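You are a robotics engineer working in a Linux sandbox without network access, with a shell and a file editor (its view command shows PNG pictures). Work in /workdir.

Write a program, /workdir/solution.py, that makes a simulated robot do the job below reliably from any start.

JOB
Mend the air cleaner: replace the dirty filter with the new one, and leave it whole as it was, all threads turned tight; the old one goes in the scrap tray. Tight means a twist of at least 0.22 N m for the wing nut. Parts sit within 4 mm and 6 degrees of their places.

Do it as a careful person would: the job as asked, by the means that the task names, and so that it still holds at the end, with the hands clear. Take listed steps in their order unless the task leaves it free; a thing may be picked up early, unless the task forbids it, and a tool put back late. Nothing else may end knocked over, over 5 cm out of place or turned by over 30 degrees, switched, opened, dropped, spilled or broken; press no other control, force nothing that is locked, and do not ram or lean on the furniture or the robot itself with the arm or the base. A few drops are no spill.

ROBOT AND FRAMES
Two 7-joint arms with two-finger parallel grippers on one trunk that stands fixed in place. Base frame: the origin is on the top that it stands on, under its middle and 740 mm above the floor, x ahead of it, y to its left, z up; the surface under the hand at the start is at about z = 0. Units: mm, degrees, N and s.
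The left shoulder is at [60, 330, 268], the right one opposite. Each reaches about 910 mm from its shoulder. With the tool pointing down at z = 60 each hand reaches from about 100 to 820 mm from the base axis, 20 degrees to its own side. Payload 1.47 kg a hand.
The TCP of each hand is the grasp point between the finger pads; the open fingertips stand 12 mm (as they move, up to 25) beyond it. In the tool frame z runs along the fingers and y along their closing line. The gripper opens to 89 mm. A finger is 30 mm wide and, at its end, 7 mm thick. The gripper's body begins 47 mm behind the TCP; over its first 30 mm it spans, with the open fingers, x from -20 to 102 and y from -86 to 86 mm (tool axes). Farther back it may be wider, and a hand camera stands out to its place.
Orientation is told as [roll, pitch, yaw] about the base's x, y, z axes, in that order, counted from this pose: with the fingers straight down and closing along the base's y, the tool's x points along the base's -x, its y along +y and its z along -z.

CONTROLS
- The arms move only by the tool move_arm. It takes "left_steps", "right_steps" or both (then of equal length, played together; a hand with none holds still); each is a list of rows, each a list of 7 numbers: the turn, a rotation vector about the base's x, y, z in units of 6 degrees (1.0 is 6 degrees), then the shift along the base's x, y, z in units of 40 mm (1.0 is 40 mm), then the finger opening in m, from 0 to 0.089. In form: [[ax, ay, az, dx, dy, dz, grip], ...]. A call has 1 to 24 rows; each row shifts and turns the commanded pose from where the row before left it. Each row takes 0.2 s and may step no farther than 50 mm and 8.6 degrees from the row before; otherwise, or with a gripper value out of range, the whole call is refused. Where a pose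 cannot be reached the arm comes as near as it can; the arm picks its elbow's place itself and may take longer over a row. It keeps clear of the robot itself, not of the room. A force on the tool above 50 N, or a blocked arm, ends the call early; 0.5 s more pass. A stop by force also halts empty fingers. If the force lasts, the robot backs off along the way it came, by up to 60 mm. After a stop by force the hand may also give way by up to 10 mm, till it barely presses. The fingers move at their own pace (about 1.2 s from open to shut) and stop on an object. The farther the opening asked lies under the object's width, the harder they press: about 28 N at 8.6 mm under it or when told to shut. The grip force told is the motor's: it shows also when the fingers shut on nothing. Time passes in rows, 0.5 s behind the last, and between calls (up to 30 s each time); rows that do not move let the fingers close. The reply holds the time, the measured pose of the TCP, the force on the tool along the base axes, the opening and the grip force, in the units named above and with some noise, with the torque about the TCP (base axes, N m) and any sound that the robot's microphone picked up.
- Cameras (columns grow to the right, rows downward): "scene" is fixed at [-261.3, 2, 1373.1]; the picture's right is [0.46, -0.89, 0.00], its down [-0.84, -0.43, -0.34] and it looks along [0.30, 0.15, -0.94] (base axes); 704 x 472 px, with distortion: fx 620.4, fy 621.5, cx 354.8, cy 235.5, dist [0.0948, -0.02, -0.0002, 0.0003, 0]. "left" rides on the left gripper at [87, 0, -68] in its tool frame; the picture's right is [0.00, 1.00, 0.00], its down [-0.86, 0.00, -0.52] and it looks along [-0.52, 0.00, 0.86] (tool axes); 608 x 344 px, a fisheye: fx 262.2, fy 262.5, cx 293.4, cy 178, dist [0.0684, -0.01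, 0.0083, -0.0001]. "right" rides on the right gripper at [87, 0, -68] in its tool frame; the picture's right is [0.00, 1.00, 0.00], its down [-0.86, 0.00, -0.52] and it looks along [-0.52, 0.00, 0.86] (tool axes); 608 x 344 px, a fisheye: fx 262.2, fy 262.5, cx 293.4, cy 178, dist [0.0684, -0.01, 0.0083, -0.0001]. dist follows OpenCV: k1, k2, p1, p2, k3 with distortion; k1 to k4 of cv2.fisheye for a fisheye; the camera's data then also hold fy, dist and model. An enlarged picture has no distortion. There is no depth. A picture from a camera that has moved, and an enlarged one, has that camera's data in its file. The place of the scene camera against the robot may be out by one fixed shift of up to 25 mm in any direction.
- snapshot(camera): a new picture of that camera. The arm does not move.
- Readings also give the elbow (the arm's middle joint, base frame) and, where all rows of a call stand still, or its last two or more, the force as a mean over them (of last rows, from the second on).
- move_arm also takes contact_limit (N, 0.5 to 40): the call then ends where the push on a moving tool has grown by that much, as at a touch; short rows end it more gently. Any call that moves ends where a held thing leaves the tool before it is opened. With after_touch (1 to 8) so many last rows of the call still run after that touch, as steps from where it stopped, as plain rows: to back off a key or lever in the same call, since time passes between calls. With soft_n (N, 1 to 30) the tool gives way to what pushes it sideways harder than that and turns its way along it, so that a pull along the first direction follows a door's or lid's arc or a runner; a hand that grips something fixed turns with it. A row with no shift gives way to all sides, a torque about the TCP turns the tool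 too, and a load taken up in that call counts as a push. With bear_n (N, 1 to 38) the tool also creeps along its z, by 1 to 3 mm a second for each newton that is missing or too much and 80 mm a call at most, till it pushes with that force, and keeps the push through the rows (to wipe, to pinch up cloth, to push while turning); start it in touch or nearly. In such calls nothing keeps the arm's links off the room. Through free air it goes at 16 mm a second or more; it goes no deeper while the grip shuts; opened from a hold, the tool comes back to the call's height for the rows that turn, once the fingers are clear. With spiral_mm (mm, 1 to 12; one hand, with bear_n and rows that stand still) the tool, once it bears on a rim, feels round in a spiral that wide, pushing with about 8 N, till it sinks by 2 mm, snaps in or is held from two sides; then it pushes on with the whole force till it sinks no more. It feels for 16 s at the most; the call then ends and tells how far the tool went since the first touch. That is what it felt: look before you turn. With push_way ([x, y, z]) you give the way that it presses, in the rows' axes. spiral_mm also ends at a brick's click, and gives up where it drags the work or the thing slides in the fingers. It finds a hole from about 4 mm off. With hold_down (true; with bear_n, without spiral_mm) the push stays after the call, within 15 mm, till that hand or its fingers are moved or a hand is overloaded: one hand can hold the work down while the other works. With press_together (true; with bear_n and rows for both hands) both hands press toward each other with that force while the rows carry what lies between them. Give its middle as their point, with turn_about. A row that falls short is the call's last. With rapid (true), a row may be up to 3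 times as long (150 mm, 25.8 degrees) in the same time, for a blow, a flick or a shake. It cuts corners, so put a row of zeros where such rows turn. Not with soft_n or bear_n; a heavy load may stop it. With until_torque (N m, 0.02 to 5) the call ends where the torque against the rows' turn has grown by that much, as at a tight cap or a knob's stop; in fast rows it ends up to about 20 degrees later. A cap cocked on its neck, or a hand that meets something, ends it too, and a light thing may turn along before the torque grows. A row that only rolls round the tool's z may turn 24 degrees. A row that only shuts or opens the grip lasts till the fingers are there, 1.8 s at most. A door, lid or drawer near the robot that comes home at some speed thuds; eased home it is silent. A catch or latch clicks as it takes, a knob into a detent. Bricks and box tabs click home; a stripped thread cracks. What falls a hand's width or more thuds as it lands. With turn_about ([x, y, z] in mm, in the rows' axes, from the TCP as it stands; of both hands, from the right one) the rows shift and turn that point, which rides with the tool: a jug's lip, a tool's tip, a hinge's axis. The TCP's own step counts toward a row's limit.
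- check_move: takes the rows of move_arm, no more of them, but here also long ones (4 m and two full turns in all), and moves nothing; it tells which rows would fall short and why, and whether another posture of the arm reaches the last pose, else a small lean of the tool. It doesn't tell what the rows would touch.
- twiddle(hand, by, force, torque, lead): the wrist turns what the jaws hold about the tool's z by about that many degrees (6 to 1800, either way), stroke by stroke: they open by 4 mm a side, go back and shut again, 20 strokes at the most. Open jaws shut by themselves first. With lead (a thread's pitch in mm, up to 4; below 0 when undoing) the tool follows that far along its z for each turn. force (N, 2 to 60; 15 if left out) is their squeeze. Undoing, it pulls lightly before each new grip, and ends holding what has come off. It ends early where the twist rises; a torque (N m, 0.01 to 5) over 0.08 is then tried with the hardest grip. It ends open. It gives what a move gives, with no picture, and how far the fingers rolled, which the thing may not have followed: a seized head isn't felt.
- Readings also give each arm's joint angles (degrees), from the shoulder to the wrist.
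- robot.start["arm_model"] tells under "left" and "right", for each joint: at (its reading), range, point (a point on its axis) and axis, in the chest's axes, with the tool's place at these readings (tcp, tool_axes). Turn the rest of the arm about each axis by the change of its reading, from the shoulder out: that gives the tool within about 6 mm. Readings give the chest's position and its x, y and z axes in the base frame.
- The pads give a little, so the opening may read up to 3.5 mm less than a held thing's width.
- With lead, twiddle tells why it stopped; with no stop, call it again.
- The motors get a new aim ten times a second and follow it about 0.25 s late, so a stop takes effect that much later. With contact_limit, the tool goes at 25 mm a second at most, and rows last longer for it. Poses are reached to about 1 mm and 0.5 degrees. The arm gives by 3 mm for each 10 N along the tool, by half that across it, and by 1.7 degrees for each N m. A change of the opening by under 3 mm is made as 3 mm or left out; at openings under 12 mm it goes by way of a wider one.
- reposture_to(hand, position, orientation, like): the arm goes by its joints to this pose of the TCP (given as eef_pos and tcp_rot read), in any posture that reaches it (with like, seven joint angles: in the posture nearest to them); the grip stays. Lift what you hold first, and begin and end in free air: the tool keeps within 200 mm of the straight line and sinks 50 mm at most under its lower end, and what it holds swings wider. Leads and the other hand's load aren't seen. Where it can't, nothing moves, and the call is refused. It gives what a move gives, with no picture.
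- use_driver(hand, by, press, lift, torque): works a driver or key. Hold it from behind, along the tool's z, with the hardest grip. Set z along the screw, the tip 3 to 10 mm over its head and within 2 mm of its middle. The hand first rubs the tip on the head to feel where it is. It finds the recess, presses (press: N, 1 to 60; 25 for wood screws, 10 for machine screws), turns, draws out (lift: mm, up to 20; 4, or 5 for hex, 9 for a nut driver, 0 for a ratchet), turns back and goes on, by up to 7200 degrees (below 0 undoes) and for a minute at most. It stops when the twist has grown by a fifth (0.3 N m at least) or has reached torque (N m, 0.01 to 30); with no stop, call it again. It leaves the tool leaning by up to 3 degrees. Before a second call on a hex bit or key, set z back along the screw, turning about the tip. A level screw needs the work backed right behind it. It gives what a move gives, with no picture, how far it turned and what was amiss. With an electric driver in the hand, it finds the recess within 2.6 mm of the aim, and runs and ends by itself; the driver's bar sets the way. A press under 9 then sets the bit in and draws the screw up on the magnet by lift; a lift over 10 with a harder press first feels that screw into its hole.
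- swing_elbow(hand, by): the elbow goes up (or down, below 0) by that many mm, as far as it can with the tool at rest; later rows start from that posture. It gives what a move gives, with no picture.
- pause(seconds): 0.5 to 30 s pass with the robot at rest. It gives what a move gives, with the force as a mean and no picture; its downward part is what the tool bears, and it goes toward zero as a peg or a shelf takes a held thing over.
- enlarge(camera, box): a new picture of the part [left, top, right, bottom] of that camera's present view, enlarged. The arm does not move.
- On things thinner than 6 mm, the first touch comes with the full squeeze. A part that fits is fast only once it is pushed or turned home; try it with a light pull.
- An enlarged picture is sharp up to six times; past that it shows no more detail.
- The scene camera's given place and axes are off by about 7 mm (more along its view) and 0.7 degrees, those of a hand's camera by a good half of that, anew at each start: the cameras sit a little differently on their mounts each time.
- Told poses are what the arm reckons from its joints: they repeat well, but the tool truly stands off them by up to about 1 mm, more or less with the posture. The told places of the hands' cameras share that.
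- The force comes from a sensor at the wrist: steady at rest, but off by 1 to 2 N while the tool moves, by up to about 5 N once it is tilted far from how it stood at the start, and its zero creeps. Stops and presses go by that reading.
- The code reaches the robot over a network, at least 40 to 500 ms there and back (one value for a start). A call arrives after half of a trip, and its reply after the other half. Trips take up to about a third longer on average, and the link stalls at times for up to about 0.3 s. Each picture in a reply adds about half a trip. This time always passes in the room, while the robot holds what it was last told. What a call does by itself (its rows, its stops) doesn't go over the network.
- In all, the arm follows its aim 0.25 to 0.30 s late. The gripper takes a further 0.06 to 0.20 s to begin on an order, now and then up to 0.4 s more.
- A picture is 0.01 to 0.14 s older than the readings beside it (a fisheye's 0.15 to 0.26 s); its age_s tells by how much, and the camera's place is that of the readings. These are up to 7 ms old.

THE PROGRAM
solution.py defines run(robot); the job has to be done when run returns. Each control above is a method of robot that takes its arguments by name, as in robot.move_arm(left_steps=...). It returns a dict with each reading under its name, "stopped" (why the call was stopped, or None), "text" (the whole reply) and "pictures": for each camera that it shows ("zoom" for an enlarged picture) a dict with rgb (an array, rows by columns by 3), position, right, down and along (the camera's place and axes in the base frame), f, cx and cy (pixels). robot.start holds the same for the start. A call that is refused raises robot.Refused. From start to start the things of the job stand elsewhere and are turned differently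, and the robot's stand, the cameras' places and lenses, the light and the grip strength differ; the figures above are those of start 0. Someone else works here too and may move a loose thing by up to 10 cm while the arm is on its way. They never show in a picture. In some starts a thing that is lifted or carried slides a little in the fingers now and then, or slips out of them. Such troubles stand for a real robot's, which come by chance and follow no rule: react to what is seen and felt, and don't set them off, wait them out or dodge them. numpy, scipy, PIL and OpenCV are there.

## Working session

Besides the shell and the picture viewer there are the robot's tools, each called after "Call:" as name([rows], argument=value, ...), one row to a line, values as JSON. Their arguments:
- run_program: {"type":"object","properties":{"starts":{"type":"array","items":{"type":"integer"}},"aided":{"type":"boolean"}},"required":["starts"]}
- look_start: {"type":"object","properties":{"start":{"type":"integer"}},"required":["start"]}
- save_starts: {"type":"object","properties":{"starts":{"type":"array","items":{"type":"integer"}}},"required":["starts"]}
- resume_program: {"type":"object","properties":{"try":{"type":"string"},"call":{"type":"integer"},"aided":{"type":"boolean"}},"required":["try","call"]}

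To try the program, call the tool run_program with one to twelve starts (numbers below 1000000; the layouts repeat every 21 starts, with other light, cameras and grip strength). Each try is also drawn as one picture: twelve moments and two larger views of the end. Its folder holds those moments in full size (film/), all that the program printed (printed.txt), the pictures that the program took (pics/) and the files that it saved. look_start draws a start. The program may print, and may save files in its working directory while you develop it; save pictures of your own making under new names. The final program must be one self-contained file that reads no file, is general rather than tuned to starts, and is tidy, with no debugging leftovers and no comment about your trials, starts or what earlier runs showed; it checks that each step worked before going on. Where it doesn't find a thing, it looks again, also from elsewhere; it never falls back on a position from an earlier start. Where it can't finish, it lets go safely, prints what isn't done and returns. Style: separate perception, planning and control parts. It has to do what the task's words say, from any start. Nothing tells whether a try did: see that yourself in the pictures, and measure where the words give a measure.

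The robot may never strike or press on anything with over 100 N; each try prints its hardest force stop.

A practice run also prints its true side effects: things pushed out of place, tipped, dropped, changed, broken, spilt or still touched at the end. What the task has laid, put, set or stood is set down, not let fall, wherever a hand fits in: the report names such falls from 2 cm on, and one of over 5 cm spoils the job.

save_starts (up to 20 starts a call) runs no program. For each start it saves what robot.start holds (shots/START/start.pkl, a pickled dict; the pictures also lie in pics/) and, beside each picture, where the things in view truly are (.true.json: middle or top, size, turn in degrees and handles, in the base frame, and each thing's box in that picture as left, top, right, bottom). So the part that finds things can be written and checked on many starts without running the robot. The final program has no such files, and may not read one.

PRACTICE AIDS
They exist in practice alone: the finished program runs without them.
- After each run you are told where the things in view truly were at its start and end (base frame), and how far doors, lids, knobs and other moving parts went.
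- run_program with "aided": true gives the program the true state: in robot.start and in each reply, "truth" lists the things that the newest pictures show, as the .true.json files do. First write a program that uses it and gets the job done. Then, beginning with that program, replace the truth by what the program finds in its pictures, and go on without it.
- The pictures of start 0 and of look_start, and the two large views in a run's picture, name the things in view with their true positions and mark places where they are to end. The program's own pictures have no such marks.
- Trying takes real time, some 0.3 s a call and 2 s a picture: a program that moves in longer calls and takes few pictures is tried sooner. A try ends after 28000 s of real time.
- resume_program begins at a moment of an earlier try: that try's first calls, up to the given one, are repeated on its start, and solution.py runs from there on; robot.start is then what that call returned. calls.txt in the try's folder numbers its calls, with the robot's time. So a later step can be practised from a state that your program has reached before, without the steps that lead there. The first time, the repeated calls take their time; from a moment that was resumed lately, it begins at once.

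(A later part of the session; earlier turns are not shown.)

```bash
cd /workdir; cat > dev/tab.py <<'E'
import json,pickle,glob,os
for s in sorted(int(x) for x in os.listdir('shots')):
    d=pickle.load(open(f'shots/{s}/start.pkl','rb'))
    th={}
    for c in ('scene','left','right'):
        t=json.load(open(f'shots/{s}/pics/000_{c}.true.json'))
        for x in t['things']: th[x['name']]=x
    g=lambda n:(th[n]['centre'][:2],th[n]['yaw']) if n in th else None
    print(s,'L',d['left_eef_pos'],'R',d['right_eef_pos'],'new',g('new filter'),'nut',g('wing nut'),'leaf',g('air cleaner leaflet'),'tray',g('scrap tray'), [n for n in th if n not in ('new filter','wing nut','air cleaner leaflet','scrap tray','air cleaner lid','sealing washer','cleaner scrap')])
    print('      ',d['left_joint angles'],d['right_joint angles'], d['pictures']['left']['f'], d['pictures']['scene']['position'])
E
python3 dev/tab.py
```

```text
0 L [303.7, 439.2, 384.1] R [385.7, 69.9, 328.0] new ([114.0, 497.0], -4.0) nut ([157.0, 170.0], -90.0) leaf ([510.0, 110.0], -88.0) tray ([217.0, -110.0], -90.0) []
       [-49.9, -41.5, 15.3, 124.7, 10.0, 95.7, 142.7] [48.3, 7.3, 2.7, 91.8, -0.3, 81.0, -128.9] 262.2 [-261.3    2.  1373.1]
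1 L [421.3, 485.7, 357.1] R [390.6, 27.6, 402.7] new ([212.0, 502.0], -59.0) nut ([157.0, 170.0], -90.0) leaf ([462.0, 106.0], -94.0) tray None []
       [-47.0, -17.4, 19.7, 112.3, 5.8, 84.2, 151.2] [41.5, 4.0, 6.1, 83.5, -0.4, 92.6, -132.4] 262.2 [-256.   232.8 1391.7]
2 L [440.2, 461.0, 349.1] R [462.5, 6.9, 349.3] new ([293.0, 446.0], 75.0) nut ([157.0, 170.0], -90.0) leaf ([510.0, 285.0], -91.0) tray ([217.0, -110.0], -90.0) []
       [-53.6, -17.2, 29.0, 112.2, 8.3, 83.0, 153.3] [31.7, 9.8, 9.4, 85.2, -1.6, 85.1, -138.9] 262.2 [ -96.7    8.5 1019.5]
3 L [386.8, 510.9, 346.5] R [462.7, 14.3, 366.6] new ([237.0, 457.0], 104.0) nut ([157.0, 170.0], -90.0) leaf ([464.0, 213.0], -95.0) tray None []
       [-53.3, -21.7, 19.5, 117.5, 7.2, 83.1, 144.2] [36.4, 11.4, 4.9, 80.1, -1.1, 88.5, -138.8] 262.2 [ -82.5  177.5 1041.8]
4 L [376.3, 518.6, 314.4] R [387.5, 55.1, 314.8] new ([255.0, 440.0], -24.0) nut ([157.0, 170.0], -90.0) leaf ([461.0, 58.0], -94.0) tray ([217.0, -110.0], -90.0) []
       [-35.5, -21.7, 3.9, 124.1, 1.5, 77.5, 147.7] [45.3, 5.2, 4.5, 96.5, -0.3, 78.4, -130.1] 262.2 [-208.    53.6 1386.3]
5 L [410.6, 492.2, 334.2] R [388.9, 43.8, 301.1] new ([247.0, 454.0], 68.0) nut ([157.0, 170.0], -90.0) leaf ([462.0, 49.0], -83.0) tray ([217.0, -110.0], -90.0) []
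       [-58.4, -20.8, 27.7, 117.7, 9.6, 81.0, 146.2] [42.1, 3.7, 6.8, 100.6, -0.4, 75.8, -131.0] 262.2 [-5.0200e+01  4.0000e-01  1.0516e+03]
6 L [346.7, 363.8, 355.2] R [319.0, 31.3, 399.6] new ([363.0, 445.0], 121.0) nut ([157.0, 170.0], -90.0) leaf ([519.0, 96.0], -91.0) tray ([217.0, -110.0], -90.0) []
       [-51.6, -43.9, 28.1, 127.2, 19.1, 92.9, 150.4] [49.4, -5.0, 4.6, 94.2, 0.4, 90.7, -125.9] 262.2 [ -66.8  -45.3 1021.2]
7 L [411.0, 489.0, 313.6] R [391.3, 1.5, 384.2] new ([172.0, 553.0], -50.0) nut ([157.0, 170.0], -90.0) leaf ([505.0, 228.0], -88.0) tray ([217.0, -110.0], -90.0) []
       [-57.1, -21.0, 27.4, 121.2, 9.7, 77.7, 146.7] [40.4, -0.8, 4.6, 92.1, 0.0, 88.6, -135.1] 262.2 [ -67.8 -273.6  962.8]
8 L [315.3, 445.5, 391.3] R [317.6, 38.9, 383.7] new ([253.0, 545.0], -73.0) nut ([157.0, 170.0], -90.0) leaf ([492.0, 261.0], -89.0) tray ([217.0, -110.0], -90.0) []
       [-48.4, -38.3, 14.7, 121.9, 9.1, 95.4, 144.1] [48.7, -4.6, 5.9, 96.4, 0.5, 88.1, -125.4] 262.2 [ -54.8  185.4 1108.5]
9 L [430.2, 458.8, 357.0] R [462.4, 20.0, 321.8] new ([286.0, 376.0], -78.0) nut ([157.0, 170.0], -90.0) leaf ([509.0, 134.0], -96.0) tray ([217.0, -110.0], -90.0) []
       [-38.2, -17.3, 15.8, 112.7, 4.7, 84.0, 156.4] [31.7, 11.1, 10.6, 88.1, -2.0, 81.0, -137.5] 262.2 [ -38.9   -2.5 1039.6]
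10 L [336.3, 459.7, 369.8] R [462.2, 25.2, 331.9] new ([264.0, 474.0], -156.0) nut ([157.0, 170.0], -90.0) leaf ([504.0, 115.0], -93.0) tray ([217.0, -110.0], -90.0) []
       [-44.2, -33.8, 12.9, 123.2, 7.1, 90.0, 146.5] [34.2, 11.8, 8.4, 85.5, -1.7, 82.8, -137.4] 262.2 [ -82.4   40.7 1041.7]
11 L [355.1, 525.4, 365.9] R [388.2, 51.5, 315.0] new ([209.0, 403.0], -17.0) nut ([157.0, 170.0], -90.0) leaf ([478.0, 272.0], -102.0) tray ([217.0, -110.0], -90.0) []
       [-38.0, -23.6, 3.4, 117.3, 1.4, 86.3, 145.0] [45.2, 4.7, 4.3, 97.1, -0.4, 78.2, -130.4] 262.2 [-154.3   70.  1022.9]
12 L [363.0, 527.9, 322.2] R [386.1, 64.2, 317.3] new ([228.0, 408.0], 133.0) nut ([157.0, 170.0], -90.0) leaf ([517.0, 91.0], -88.0) tray ([217.0, -110.0], -90.0) []
       [-51.6, -23.7, 14.9, 123.7, 6.1, 79.4, 141.0] [43.4, 6.4, 7.5, 94.7, -0.8, 79.0, -129.0] 262.2 [ -22.4  -48.4 1039.2]
13 L [414.5, 516.5, 312.5] R [460.9, 40.1, 341.3] new ([230.0, 465.0], -79.0) nut ([157.0, 170.0], -90.0) leaf ([464.0, 257.0], -100.0) tray ([217.0, -110.0], -90.0) []
       [-51.9, -16.4, 20.9, 118.7, 6.0, 76.9, 146.8] [38.2, 14.0, 5.4, 81.0, -1.3, 85.1, -136.4] 262.2 [-120.    17.6 1017.7]
14 L [343.8, 396.3, 344.8] R [388.4, 51.8, 356.4] new ([202.0, 429.0], 6.0) nut ([157.0, 170.0], -90.0) leaf ([457.0, 212.0], -94.0) tray ([217.0, -110.0], -90.0) []
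       [-49.2, -41.1, 23.7, 129.2, 15.3, 89.4, 149.0] [43.8, 5.4, 5.9, 89.4, -0.5, 85.2, -130.2] 262.2 [-217.1 -348.7  832.1]
15 L [344.9, 521.4, 332.8] R [387.2, 58.5, 314.7] new ([240.0, 544.0], -96.0) nut ([157.0, 170.0], -90.0) leaf ([527.0, 140.0], -91.0) tray ([217.0, -110.0], -90.0) []
       [-40.2, -26.5, 4.8, 124.9, 2.2, 81.5, 143.9] [43.0, 5.6, 7.3, 96.0, -0.7, 78.4, -129.6] 262.2 [ -16.4   74.1 1093.1]
16 L [401.5, 499.5, 341.8] R [316.4, 51.7, 402.0] new ([251.0, 397.0], -163.0) nut ([157.0, 170.0], -90.0) leaf ([484.0, 178.0], -92.0) tray ([217.0, -110.0], -90.0) []
       [-53.9, -20.7, 22.5, 117.2, 7.8, 82.2, 146.2] [51.4, -1.8, 4.6, 90.3, 0.1, 91.5, -124.0] 262.2 [-196.9  147.4 1390.1]
17 L [153.2, 608.6, 380.9] R [390.5, 28.5, 333.4] new ([237.0, 494.0], -151.0) nut ([157.0, 170.0], -90.0) leaf ([462.0, 61.0], -89.0) tray ([217.0, -110.0], -90.0) []
       [-99.2, -36.9, 17.8, 122.2, 10.5, 93.3, 95.7] [15.8, 1.8, 32.2, 97.9, -1.1, 80.5, -132.0] 262.2 [-326.3   -8.9 1364.8]
18 L [405.4, 471.4, 378.5] R [318.8, 33.6, 377.8] new ([218.0, 493.0], -34.0) nut ([157.0, 170.0], -90.0) leaf ([515.0, 191.0], -93.0) tray ([217.0, -110.0], -90.0) []
       [-47.6, -20.9, 19.9, 111.6, 7.0, 88.3, 150.9] [49.9, -5.5, 4.3, 98.4, 0.4, 87.1, -125.8] 262.2 [ -39.6  -69.6 1047. ]
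19 L [388.9, 498.8, 318.7] R [388.2, 51.8, 345.7] new ([208.0, 470.0], -137.0) nut ([157.0, 170.0], -90.0) leaf ([510.0, 67.0], -96.0) tray ([217.0, -110.0], -90.0) []
       [-43.3, -22.0, 13.3, 123.1, 5.1, 78.4, 148.1] [43.2, 5.1, 6.5, 91.6, -0.6, 83.2, -130.2] 262.2 [ -49.8    5.  1056. ]
20 L [311.0, 389.9, 384.5] R [319.1, 28.0, 368.1] new ([270.0, 377.0], -49.0) nut ([157.0, 170.0], -90.0) leaf ([526.0, 161.0], -92.0) tray ([217.0, -110.0], -90.0) []
       [-43.1, -43.9, 16.9, 125.4, 11.7, 97.1, 150.8] [49.0, -6.6, 4.7, 101.2, 0.5, 85.4, -126.4] 262.2 [ -29.6    3.2 1028.3]
21 L [398.8, 460.0, 376.5] R [462.5, 11.1, 329.6] new ([114.0, 497.0], -4.0) nut ([157.0, 170.0], -90.0) leaf ([510.0, 110.0], -88.0) tray ([217.0, -110.0], -90.0) []
       [-62.1, -26.0, 30.6, 113.4, 13.1, 89.6, 145.9] [29.7, 10.0, 11.9, 88.2, -2.1, 82.0, -138.3] 262.2 [-418.7 -449.8 1098.5]
22 L [410.7, 430.7, 375.5] R [387.9, 49.1, 302.5] new ([212.0, 502.0], -59.0) nut ([157.0, 170.0], -90.0) leaf ([462.0, 106.0], -94.0) tray ([217.0, -110.0], -90.0) []
       [-112.2, -59.8, 49.2, 109.1, 44.8, 111.6, 118.1] [44.4, 4.3, 5.0, 99.5, -0.4, 76.1, -130.6] 262.2 [-365.8 -404.8 1184.8]
42 L [416.8, 454.9, 303.3] R [462.8, 0.2, 366.6] new ([114.0, 497.0], -4.0) nut ([157.0, 170.0], -90.0) leaf ([510.0, 110.0], -88.0) tray ([217.0, -110.0], -90.0) []
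       [-31.3, -20.0, 10.2, 124.2, 3.6, 75.5, 157.4] [27.2, 9.7, 13.8, 82.6, -2.3, 88.0, -139.1] 262.2 [-177.9  110.5 1022.9]
```

View /workdir/dev/scenes2.png

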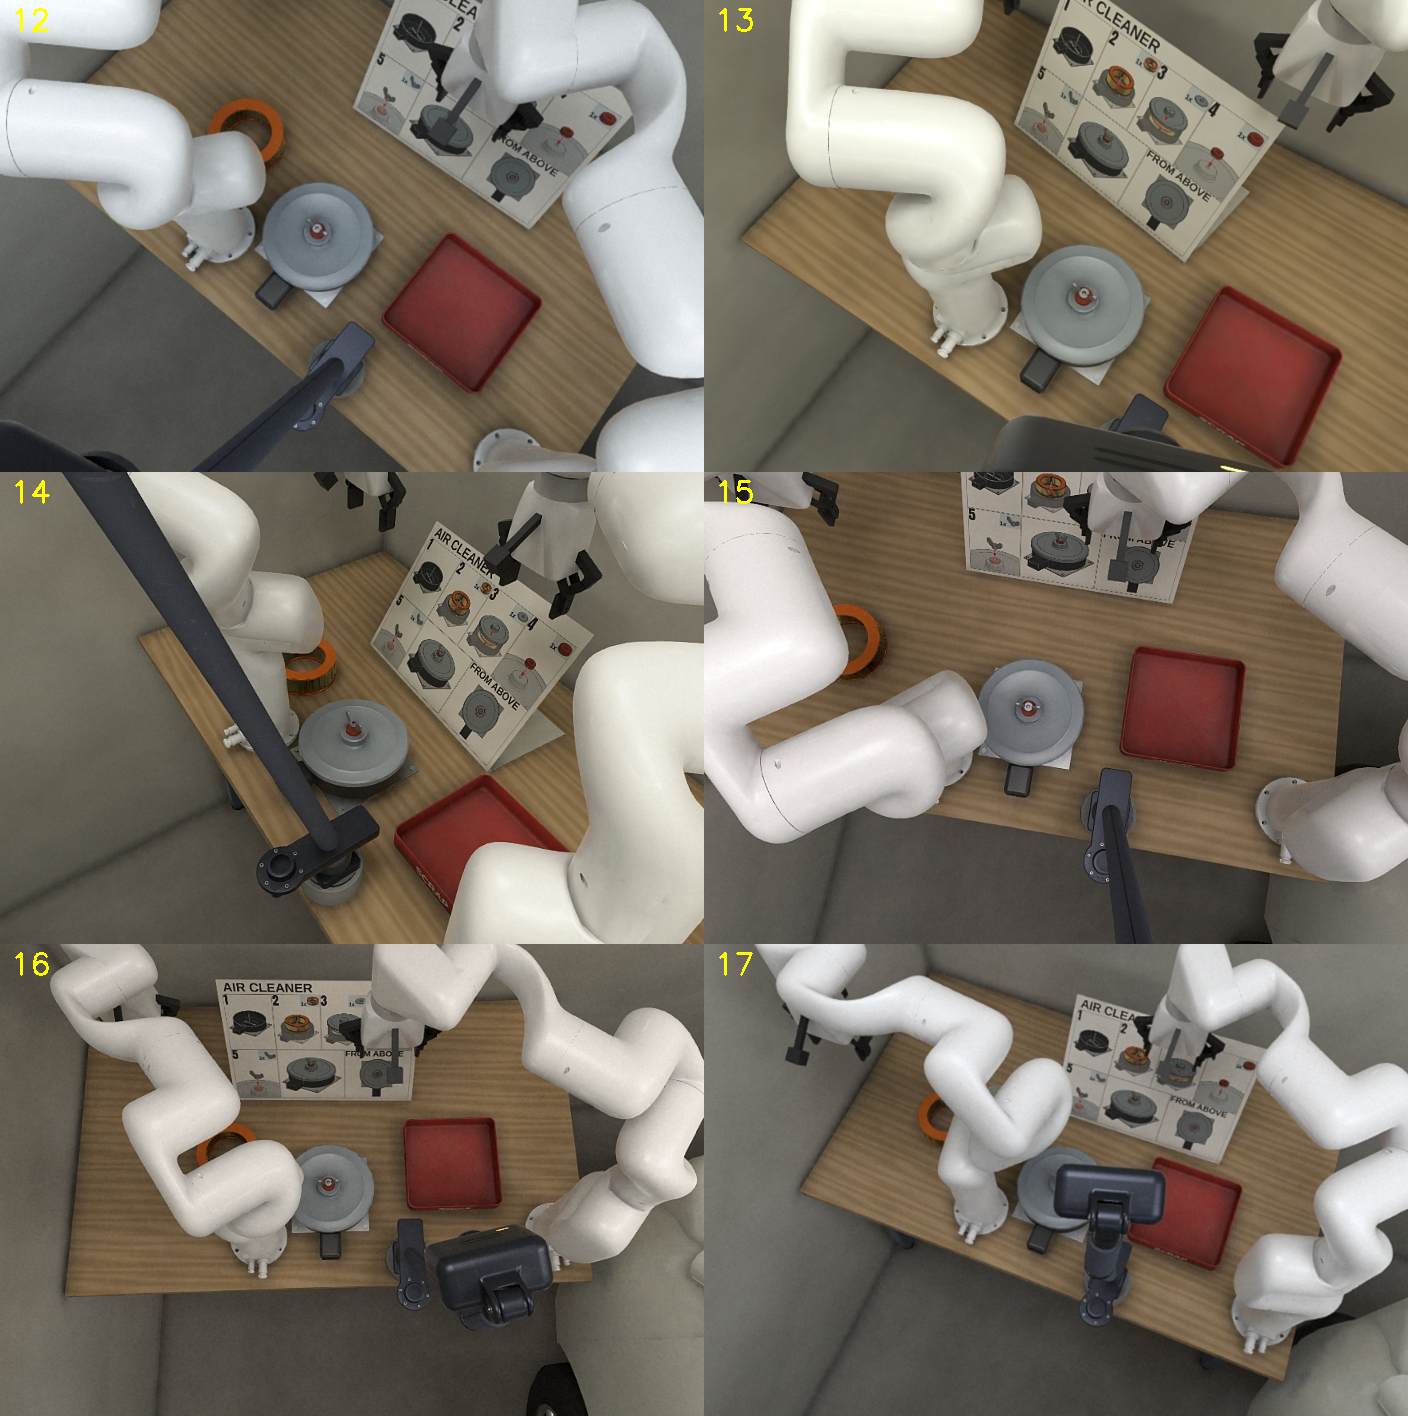

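```bash
cd /workdir; cat > dev/lib0.py <<'E'
import numpy as np, cv2
from scipy.spatial.transform import Rotation as Rot
R0=np.diag([-1.,1.,-1.])
def rot_of(rpy): return Rot.from_euler('xyz',rpy,degrees=True).as_matrix()@R0
def rpy_of(R): return Rot.from_matrix(R@R0).as_euler('xyz',degrees=True)
class Arm:
    def __init__(s,W,side):
        s.W=W; s.side=side; s.grip=min(0.089,W.last[side+'_finger_gap']/1000+0.0003)
    @property
    def pos(s): return np.array(s.W.last[s.side+'_eef_pos'],float)
    @property
    def R(s): return rot_of(s.W.last[s.side+'_tcp_rot'])
    def rows(s,p=None,rpy=None,grip=None,step=30,turn=8,p0=None,Rs=None):
        p0=s.pos if p0 is None else p0; Rs=s.R if Rs is None else Rs
        d=np.zeros(3) if p is None else np.array(p,float)-p0
        rv=np.zeros(3) if rpy is None else np.degrees(Rot.from_matrix(rot_of(rpy)@Rs.T).as_rotvec())
        n=max(1,int(np.ceil(max(np.linalg.norm(d)/step,np.linalg.norm(rv)/turn))))
        g=s.grip if grip is None else grip/1000
        return [[*map(float,rv/n/6),*map(float,d/n/40),g]]*n
    def run(s,rows,**kw):
        for i in range(0,len(rows),24):
            r=s.W.call('move_arm',**{s.side+'_steps':rows[i:i+24]},**kw)
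            s.grip=rows[-1][6]
            if r['stopped']: break
        s.show(); return r
    def show(s):
        r=s.W.last; h=s.side
        print(h,'t',r['clock'],'pos',r[h+'_eef_pos'],'rot',r[h+'_tcp_rot'],'F',r[h+'_contact_force'],'T',r[h+'_wrist_torque'],'gap',r[h+'_finger_gap'],r[h+'_gripper_force'],'q',r[h+'_joint angles'],'STOP' if r['stopped'] else '',r['stopped'] or '',r.get('sound',''))
    def go(s,p=None,rpy=None,grip=None,step=30,turn=8,**kw):
        return s.run(s.rows(p,rpy,grip,step,turn),**kw)
    def by(s,d,**kw): return s.go(s.pos+np.array(d,float),**kw)
class World:
    def __init__(s,robot):
        s.robot=robot; s.last=robot.start; s.L=Arm(s,'left'); s.R=Arm(s,'right')
    def call(s,name,**kw):
        r=getattr(s.robot,name)(**kw)
        if 'left_eef_pos' in r: s.last=r
        return r
E
cat > dev/e1.py <<'E'
def run(robot):
    W=World(robot); R=W.R; L=W.L
    r=R.go([300,-50,380],[0,0,0]); print(r['text']); print(r.keys(), r['pictures'].keys())
    r=R.go([250,100,300],[0,-30,0])
    r=robot.snapshot(camera='right'); print(r['text']); print(r.keys())
    r=robot.enlarge(camera='right',box=[120,60,500,300]); print(r['text']); print({k:v for k,v in r['pictures']['zoom'].items() if k!='rgb'}, r['pictures']['zoom']['rgb'].shape)
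    r=R.go([250,-50,300],[0,0,0])
    r=R.go([200,50,300],[0,0,90])
    r=R.go([157,170,200],[0,0,90])
    r=robot.enlarge(camera='right',box=[150,80,450,250])
    r=R.go([157,170,140],[0,0,90])
    r=robot.enlarge(camera='right',box=[230,160,360,290])
    r=R.go([157,60,140],[0,0,90])
    r=R.go([157,40,100],[40,0,90])
    r=R.go([157,40,100],[0,-30,90])
    r=robot.enlarge(camera='right',box=[150,80,450,250])
    print(robot.check_move(left_steps=[[0,0,0,-146/40,-269/40,-300/40,0.08]])['text'])
E
cat dev/lib0.py dev/e1.py > solution.py; sed -i 's/    r=R.go(\[157,40,100\],\[40,0,90\])//' solution.py
```

```text
(no output)
```

Call:
run_program(starts=[0], aided=true)

```text
start 0: the program ran to its end; ended at 16 s after 14 calls; force stops 0; side effects: none; picture: runs/003_start0/film.png
truly, at the start (base frame, mm): new filter middle [114.0, 497.0, 25.0], turned -4.0 degrees; air cleaner lid middle [157.0, 170.0, 71.0], turned -90.0 degrees; sealing washer middle [157.0, 170.0, 91.0], turned -90.0 degrees; wing nut middle [157.0, 170.0, 107.0], turned -90.0 degrees; cleaner scrap top [217.0, -110.0, 4.0], turned -90.0 degrees; air cleaner leaflet middle [510.0, 110.0, 133.0], turned -88.0 degrees; scrap tray middle [217.0, -110.0, 20.0], turned -90.0 degrees
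truly, at the end (base frame, mm): new filter middle [114.0, 497.0, 25.0], turned -4.0 degrees; air cleaner lid middle [157.0, 170.0, 71.0], turned -90.0 degrees; sealing washer middle [157.0, 170.0, 91.0], turned -90.0 degrees; wing nut middle [157.0, 170.0, 107.0], turned -90.0 degrees; cleaner scrap top [217.0, -110.0, 4.0], turned -90.0 degrees; scrap tray middle [217.0, -110.0, 20.0], turned -90.0 degrees; air cleaner leaflet middle [510.0, 110.0, 133.0], turned -88.0 degrees
0.0, -0.01]
right_finger_gap: 88.7
right_gripper_force: 0.1
right_joint angles: [46.8, -20.4, 2.0, 112.4, 0.8, 88.0, -131.3]
right_elbow: [21.9, -367.9, 561.1]
right joints allow a turn about the tool's z of: [350.0, -50.0]
chest position: [-0.1, 0.0, 267.8]
chest axes: [[1.0, 0.0, 0.0], [0.0, 1.0, 0.0], [0.0, 0.0, 1.0]]
dict_keys(['stopped', 'text', 'clock', 'left_eef_pos', 'left_tcp_rot', 'left_contact_force', 'left_wrist_torque', 'left_finger_gap', 'left_gripper_force', 'left_joint angles', 'left_elbow', 'right_eef_pos', 'right_tcp_rot', 'right_contact_force', 'right_wrist_torque', 'right_finger_gap', 'right_gripper_force', 'right_joint angles', 'right_elbow', "right joints allow a turn about the tool's z of", 'chest position', 'chest axes', 'truth', 'pictures']) dict_keys([])
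right t 3.8 pos [249.8, 99.9, 300.6] rot [0.0, -29.8, 0.2] F [-1.5, 0.6, -0.2] T [-0.06, -0.21, -0.03] gap 88.7 0.0 q [49.6, -8.9, 27.4, 119.0, -27.8, 64.4, -92.0]   
taken
dict_keys(['stopped', 'text', 'taken', 'truth', 'pictures'])
1.27 times; it has an f, cx and cy of its own
{'position': array([140.9,  98.7, 315.7]), 'right': array([-0.0046,  1.    ,  0.0018]), 'down': array([4.850e-01, 7.000e-04, 8.745e-01]), 'along': array([ 0.8746,  0.0049, -0.485 ]), 'f': 332.4, 'cx': 267.6, 'cy': 300.0, 'age_s': 0.239} (608, 608, 3)
right t 6.0 pos [249.5, -49.6, 299.6] rot [-0.2, -0.2, 0.2] F [0.0, 0.2, -0.3] T [-0.02, 0.0, -0.01] gap 88.7 0.0 q [50.1, -27.5, 4.9, 131.1, 2.0, 76.4, -126.3]   
right t 9.1 pos [200.6, 50.1, 299.6] rot [0.1, 0.4, 89.7] F [-0.1, 0.1, 0.1] T [0.01, -0.03, 0.0] gap 88.7 0.0 q [143.8, -33.0, -58.5, 118.1, -27.9, 82.1, -175.4]   
right t 10.8 pos [169.0, 135.7, 227.8] rot [-0.1, -0.2, 89.7] F [-0.3, 0.2, 0.2] T [-0.02, -0.04, -0.01] gap 88.7 0.0 q [175.7, -21.5, -90.5, 114.2, -23.6, 67.2, -175.0]   
right t 12.0 pos [169.5, 137.0, 226.7] rot [0.1, -0.7, 89.7] F [-0.1, -0.1, 0.1] T [0.02, -0.02, 0.0] gap 88.7 0.1 q [175.3, -21.8, -90.3, 114.6, -23.7, 66.4, -175.0]   
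right t 13.7 pos [158.2, 59.6, 139.4] rot [-0.3, -0.4, 90.2] F [-0.1, 0.0, 0.1] T [0.0, -0.02, -0.01] gap 88.7 0.0 q [155.9, -27.6, -77.0, 137.5, -34.2, 53.9, -168.1]   
right t 15.2 pos [155.0, 39.7, 99.6] rot [0.1, -29.6, 89.9] F [-0.5, 0.5, -1.5] T [0.06, -0.04, -0.03] gap 88.7 0.2 q [128.5, -18.0, -73.4, 161.3, -70.1, -0.4, -147.6]   
left hand would fall short: row 1 (row 1: the arm would meet the robot's body; short by 203.0 mm and 0.0 degrees; another posture of the arm reaches the last pose)
```

```bash
cd /workdir; ls -R runs/003_start0; cat runs/003_start0/calls.txt; head -40 runs/003_start0/printed.txt
```

```text
runs/003_start0:
calls.txt
film
film.png
pics
printed.txt
solution.py

runs/003_start0/film:
00_0s.png
01_0s.png
02_6s.png
03_6s.png
04_6s.png
05_6s.png
06_12s.png
07_12s.png
08_12s.png
09_12s.png
10_16s.png
11_16s.png

runs/003_start0/pics:
000_left.json
000_left.png
000_right.json
000_right.png
000_scene.json
000_scene.png
003_right.json
003_right.png
004_zoom.json
004_zoom.png
009_zoom.json
009_zoom.png
012_zoom.json
012_zoom.png
015_zoom.json
015_zoom.png
1 1.9 s move_arm
2 3.8 s move_arm
3 3.9 s snapshot
4 4.1 s enlarge
5 6.0 s move_arm
6 9.1 s move_arm
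7 10.8 s move_arm
8 11.0 s enlarge
9 12.0 s move_arm
10 12.1 s enlarge
11 13.7 s move_arm
12 15.2 s move_arm
13 15.3 s enlarge
14 15.5 s check_move
right t 1.9 pos [299.9, -50.5, 380.0] rot [0.1, 0.0, -0.1] F [0.0, 0.1, -0.4] T [0.0, 0.0, -0.01] gap 88.7 0.1 q [46.8, -20.4, 2.0, 112.4, 0.8, 88.0, -131.3]   
clock: 1.9
left_eef_pos: [303.7, 439.2, 384.0]
left_tcp_rot: [0.0, 0.0, 0.0]
left_contact_force: [0.1, 0.0, 0.0]
left_wrist_torque: [0.0, 0.02, 0.0]
left_finger_gap: 88.7
left_gripper_force: 0.1
left_joint angles: [-49.9, -41.4, 15.2, 124.7, 10.1, 95.7, 142.6]
left_elbow: [-30.1, 201.9, 521.0]
right_eef_pos: [299.9, -50.5, 380.0]
right_tcp_rot: [0.1, 0.0, -0.1]
right_contact_force: [0.0, 0.1, -0.4]
right_wrist_torque: [0.0, 0.0, -0.01]
right_finger_gap: 88.7
right_gripper_force: 0.1
right_joint angles: [46.8, -20.4, 2.0, 112.4, 0.8, 88.0, -131.3]
right_elbow: [21.9, -367.9, 561.1]
right joints allow a turn about the tool's z of: [350.0, -50.0]
chest position: [-0.1, 0.0, 267.8]
chest axes: [[1.0, 0.0, 0.0], [0.0, 1.0, 0.0], [0.0, 0.0, 1.0]]
dict_keys(['stopped', 'text', 'clock', 'left_eef_pos', 'left_tcp_rot', 'left_contact_force', 'left_wrist_torque', 'left_finger_gap', 'left_gripper_force', 'left_joint angles', 'left_elbow', 'right_eef_pos', 'right_tcp_rot', 'right_contact_force', 'right_wrist_torque', 'right_finger_gap', 'right_gripper_force', 'right_joint angles', 'right_elbow', "right joints allow a turn about the tool's z of", 'chest position', 'chest axes', 'truth', 'pictures']) dict_keys([])
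right t 3.8 pos [249.8, 99.9, 300.6] rot [0.0, -29.8, 0.2] F [-1.5, 0.6, -0.2] T [-0.06, -0.21, -0.03] gap 88.7 0.0 q [49.6, -8.9, 27.4, 119.0, -27.8, 64.4, -92.0]   
taken
dict_keys(['stopped', 'text', 'taken', 'truth', 'pictures'])
1.27 times; it has an f, cx and cy of its own
{'position': array([140.9,  98.7, 315.7]), 'right': array([-0.0046,  1.    ,  0.0018]), 'down': array([4.850e-01, 7.000e-04, 8.745e-01]), 'along': array([ 0.8746,  0.0049, -0.485 ]), 'f': 332.4, 'cx': 267.6, 'cy': 300.0, 'age_s': 0.239} (608, 608, 3)
right t 6.0 pos [249.5, -49.6, 299.6] rot [-0.2, -0.2, 0.2] F [0.0, 0.2, -0.3] T [-0.02, 0.0, -0.01] gap 88.7 0.0 q [50.1, -27.5, 4.9, 131.1, 2.0, 76.4, -126.3]   
right t 9.1 pos [200.6, 50.1, 299.6] rot [0.1, 0.4, 89.7] F [-0.1, 0.1, 0.1] T [0.01, -0.03, 0.0] gap 88.7 0.0 q [143.8, -33.0, -58.5, 118.1, -27.9, 82.1, -175.4]   
right t 10.8 pos [169.0, 135.7, 227.8] rot [-0.1, -0.2, 89.7] F [-0.3, 0.2, 0.2] T [-0.02, -0.04, -0.01] gap 88.7 0.0 q [175.7, -21.5, -90.5, 114.2, -23.6, 67.2, -175.0]   
right t 12.0 pos [169.5, 137.0, 226.7] rot [0.1, -0.7, 89.7] F [-0.1, -0.1, 0.1] T [0.02, -0.02, 0.0] gap 88.7 0.1 q [175.3, -21.8, -90.3, 114.6, -23.7, 66.4, -175.0]   
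right t 13.7 pos [158.2, 59.6, 139.4] rot [-0.3, -0.4, 90.2] F [-0.1, 0.0, 0.1] T [0.0, -0.02, -0.01] gap 88.7 0.0 q [155.9, -27.6, -77.0, 137.5, -34.2, 53.9, -168.1]   
right t 15.2 pos [155.0, 39.7, 99.6] rot [0.1, -29.6, 89.9] F [-0.5, 0.5, -1.5] T [0.06, -0.04, -0.03] gap 88.7 0.2 q [128.5, -18.0, -73.4, 161.3, -70.1, -0.4, -147.6]   
left hand would fall short: row 1 (row 1: the arm would meet the robot's body; short by 203.0 mm and 0.0 degrees; another posture of the arm reaches the last pose)
```

View /workdir/runs/003_start0/film.png

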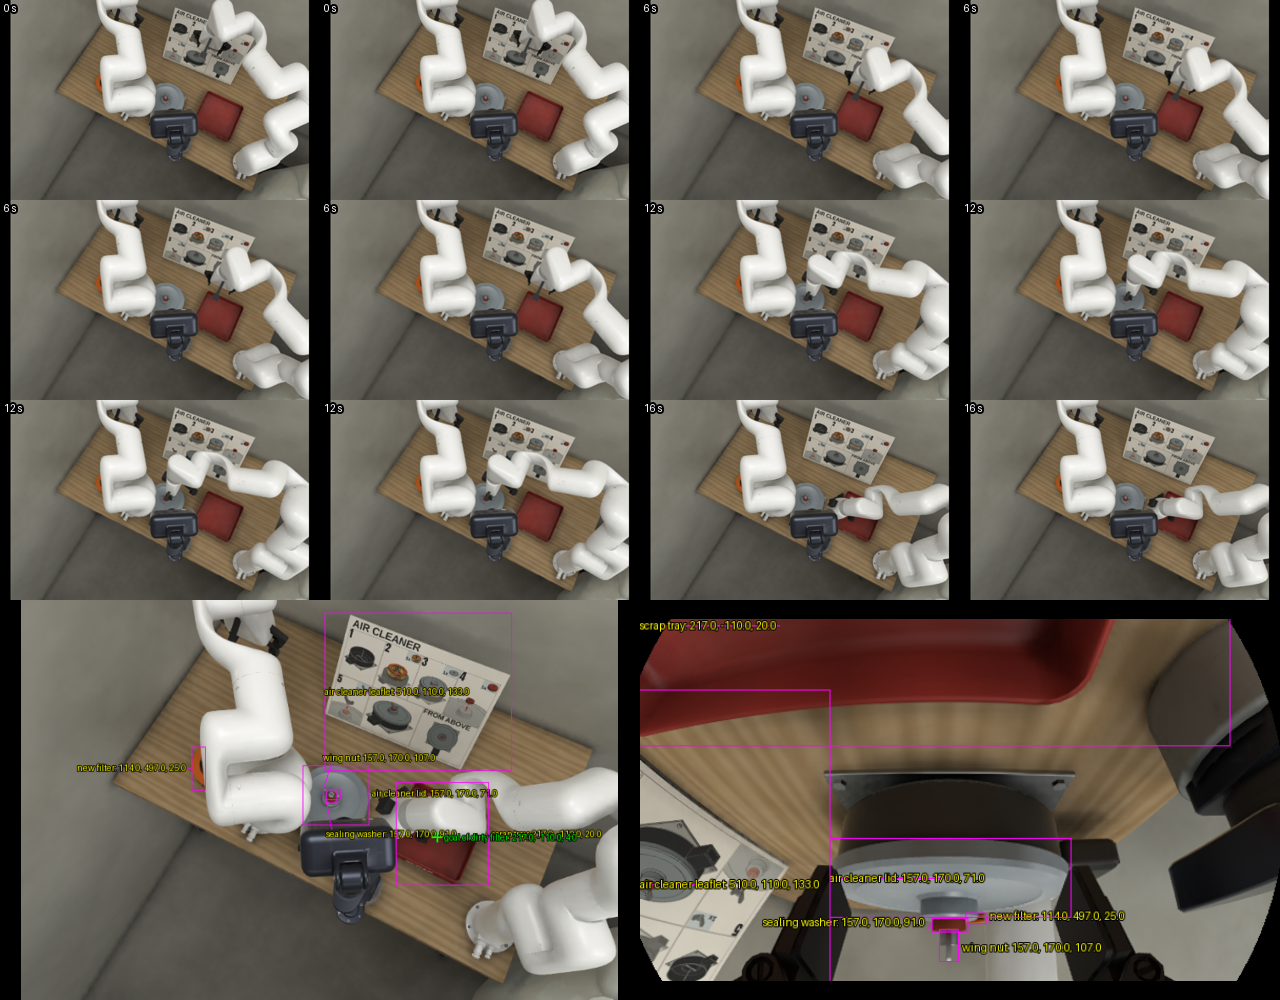

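```bash
cd /workdir; python3 -c "
import cv2,numpy as np
p='runs/003_start0/pics/'
a=[cv2.imread(p+n+'_zoom.png') for n in ('004','009','012','015')]
print([x.shape for x in a])
a=[cv2.resize(x,(608,608)) for x in a]
a=[x[::-1,::-1] for x in a]
cv2.imwrite('dev/v.png',np.vstack([np.hstack(a[:2]),np.hstack(a[2:])]))"
```

```text
[(608, 608, 3), (608, 608, 3), (608, 608, 3), (608, 608, 3)]
```

View /workdir/dev/v.png

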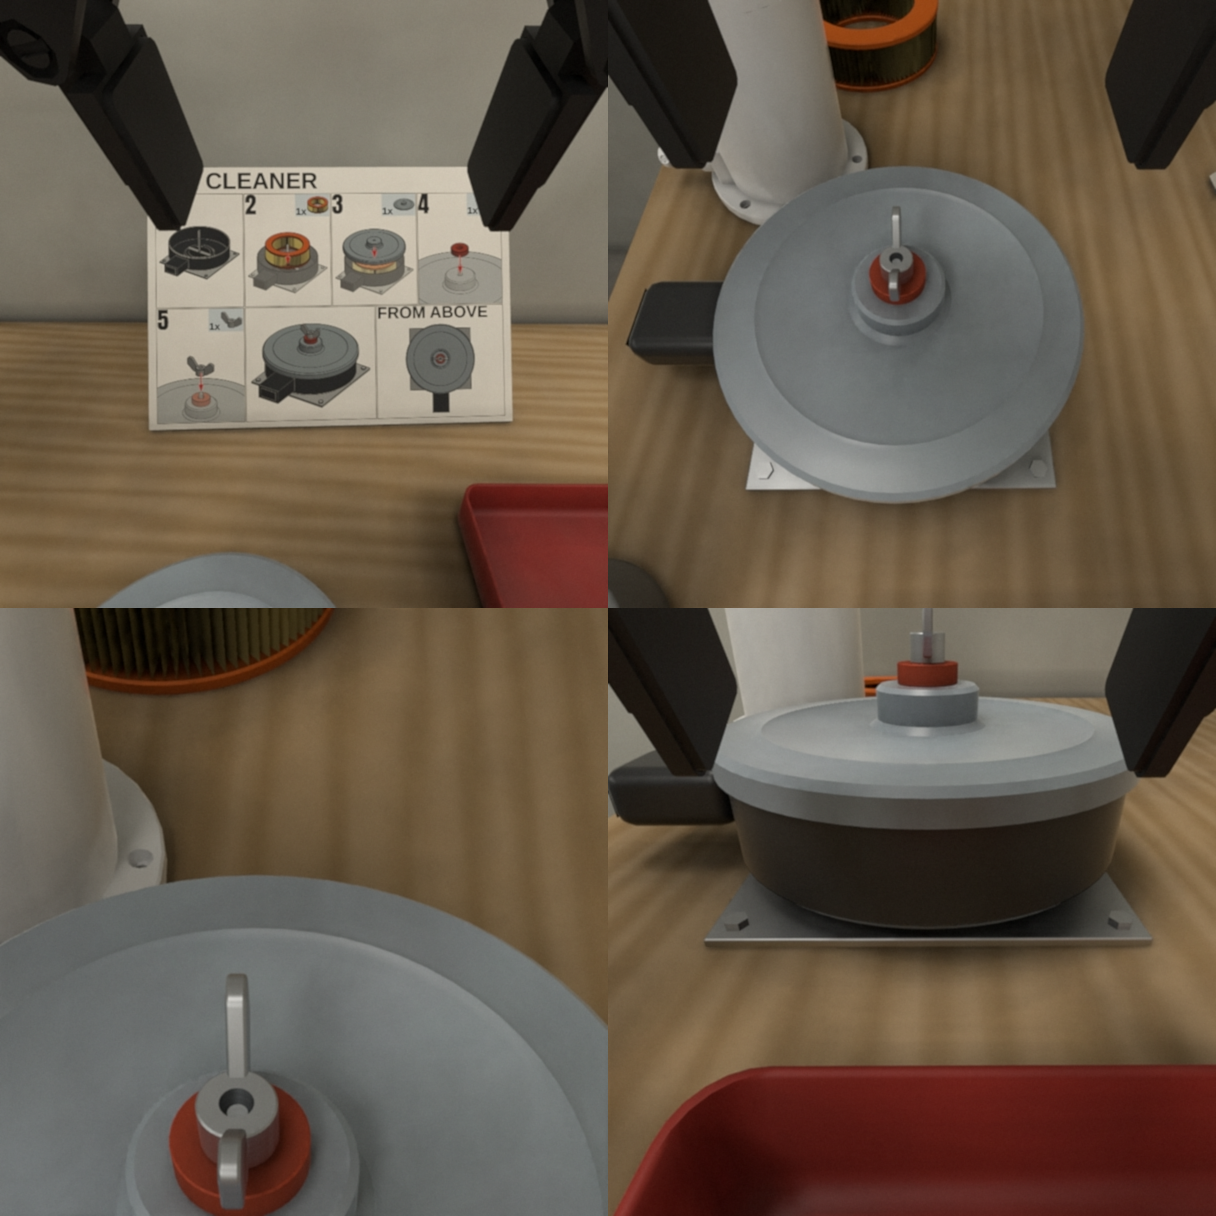

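```bash
cd /workdir; cat > dev/cam.py <<'E'
import numpy as np, cv2, json, pickle
def load(path):
    c=json.load(open(path+'.json')); c['rgb']=cv2.imread(path+'.png')[:,:,::-1].copy(); return c
def project(c,P):
    P=np.asarray(P,float); A=np.array([c['right'],c['down'],c['along']],float)
    q=(P-np.array(c['position']))@A.T
    z=np.maximum(q[...,2],1e-6); x=q[...,0]/z; y=q[...,1]/z
    m=c.get('model'); d=c.get('dist')
    if m=='fisheye':
        r=np.hypot(q[...,0],q[...,1]); th=np.arctan2(r,q[...,2]); t2=th*th
        s=th*(1+t2*(d[0]+t2*(d[1]+t2*(d[2]+t2*d[3]))))/np.maximum(r,1e-9); x=q[...,0]*s; y=q[...,1]*s
    elif m=='radial':
        r2=x*x+y*y; k=1+r2*(d[0]+r2*(d[1]+r2*d[4]))
        x,y=x*k+2*d[2]*x*y+d[3]*(r2+2*x*x), y*k+d[2]*(r2+2*y*y)+2*d[3]*x*y
    return np.stack([c['cx']+c['f']*x,c['cy']+c.get('fy',c['f'])*y],-1)
def ray(c,uv):
    uv=np.asarray(uv,float); x=(uv[...,0]-c['cx'])/c['f']; y=(uv[...,1]-c['cy'])/c.get('fy',c['f'])
    m=c.get('model'); d=c.get('dist')
    if m=='fisheye':
        rd=np.maximum(np.hypot(x,y),1e-9); th=rd.copy()
        for _ in range(12):
            t2=th*th; th=rd/(1+t2*(d[0]+t2*(d[1]+t2*(d[2]+t2*d[3]))))
        v=np.stack([x/rd*np.sin(th),y/rd*np.sin(th),np.cos(th)],-1)
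    else:
        if m=='radial':
            x0,y0=x,y
            for _ in range(12):
                r2=x*x+y*y; k=1+r2*(d[0]+r2*(d[1]+r2*d[4])); x=x0/k; y=y0/k
        v=np.stack([x,y,np.ones_like(x)],-1); v/=np.linalg.norm(v,axis=-1,keepdims=True)
    return v@np.array([c['right'],c['down'],c['along']],float)
def on_plane(c,uv,z):
    v=ray(c,uv); p=np.array(c['position']); return p+v*((z-p[2])/v[...,2])[...,None]
def topview(c,x0,x1,y0,y1,z,res):
    xs=np.arange(x1,x0,-res); ys=np.arange(y1,y0,-res)
    X,Y=np.meshgrid(xs,ys,indexing='ij'); uv=project(c,np.stack([X,Y,np.full_like(X,z)],-1)).astype(np.float32)
    return cv2.remap(c['rgb'],uv[...,0],uv[...,1],cv2.INTER_LINEAR)
E
python3 -c "
import sys; sys.path.insert(0,'dev')
from cam import *
ims=[]
for s in (0,1,2,4,16,17):
    c=load(f'shots/{s}/pics/000_scene'); im=topview(c,-300.,800.,-700.,900.,0,2.5)[:,:,::-1].copy()
    for x in range(-200,800,100):
        for y in range(-600,900,100):
            cv2.circle(im,(int((900-y)/2.5),int((800-x)/2.5)),3 if x==0 or y==0 else 1,(0,255,255),-1)
    ims.append(im)
cv2.imwrite('dev/v.png',np.vstack([np.hstack(ims[i:i+2]) for i in (0,2,4)]))"
```

```text
(no output)
```

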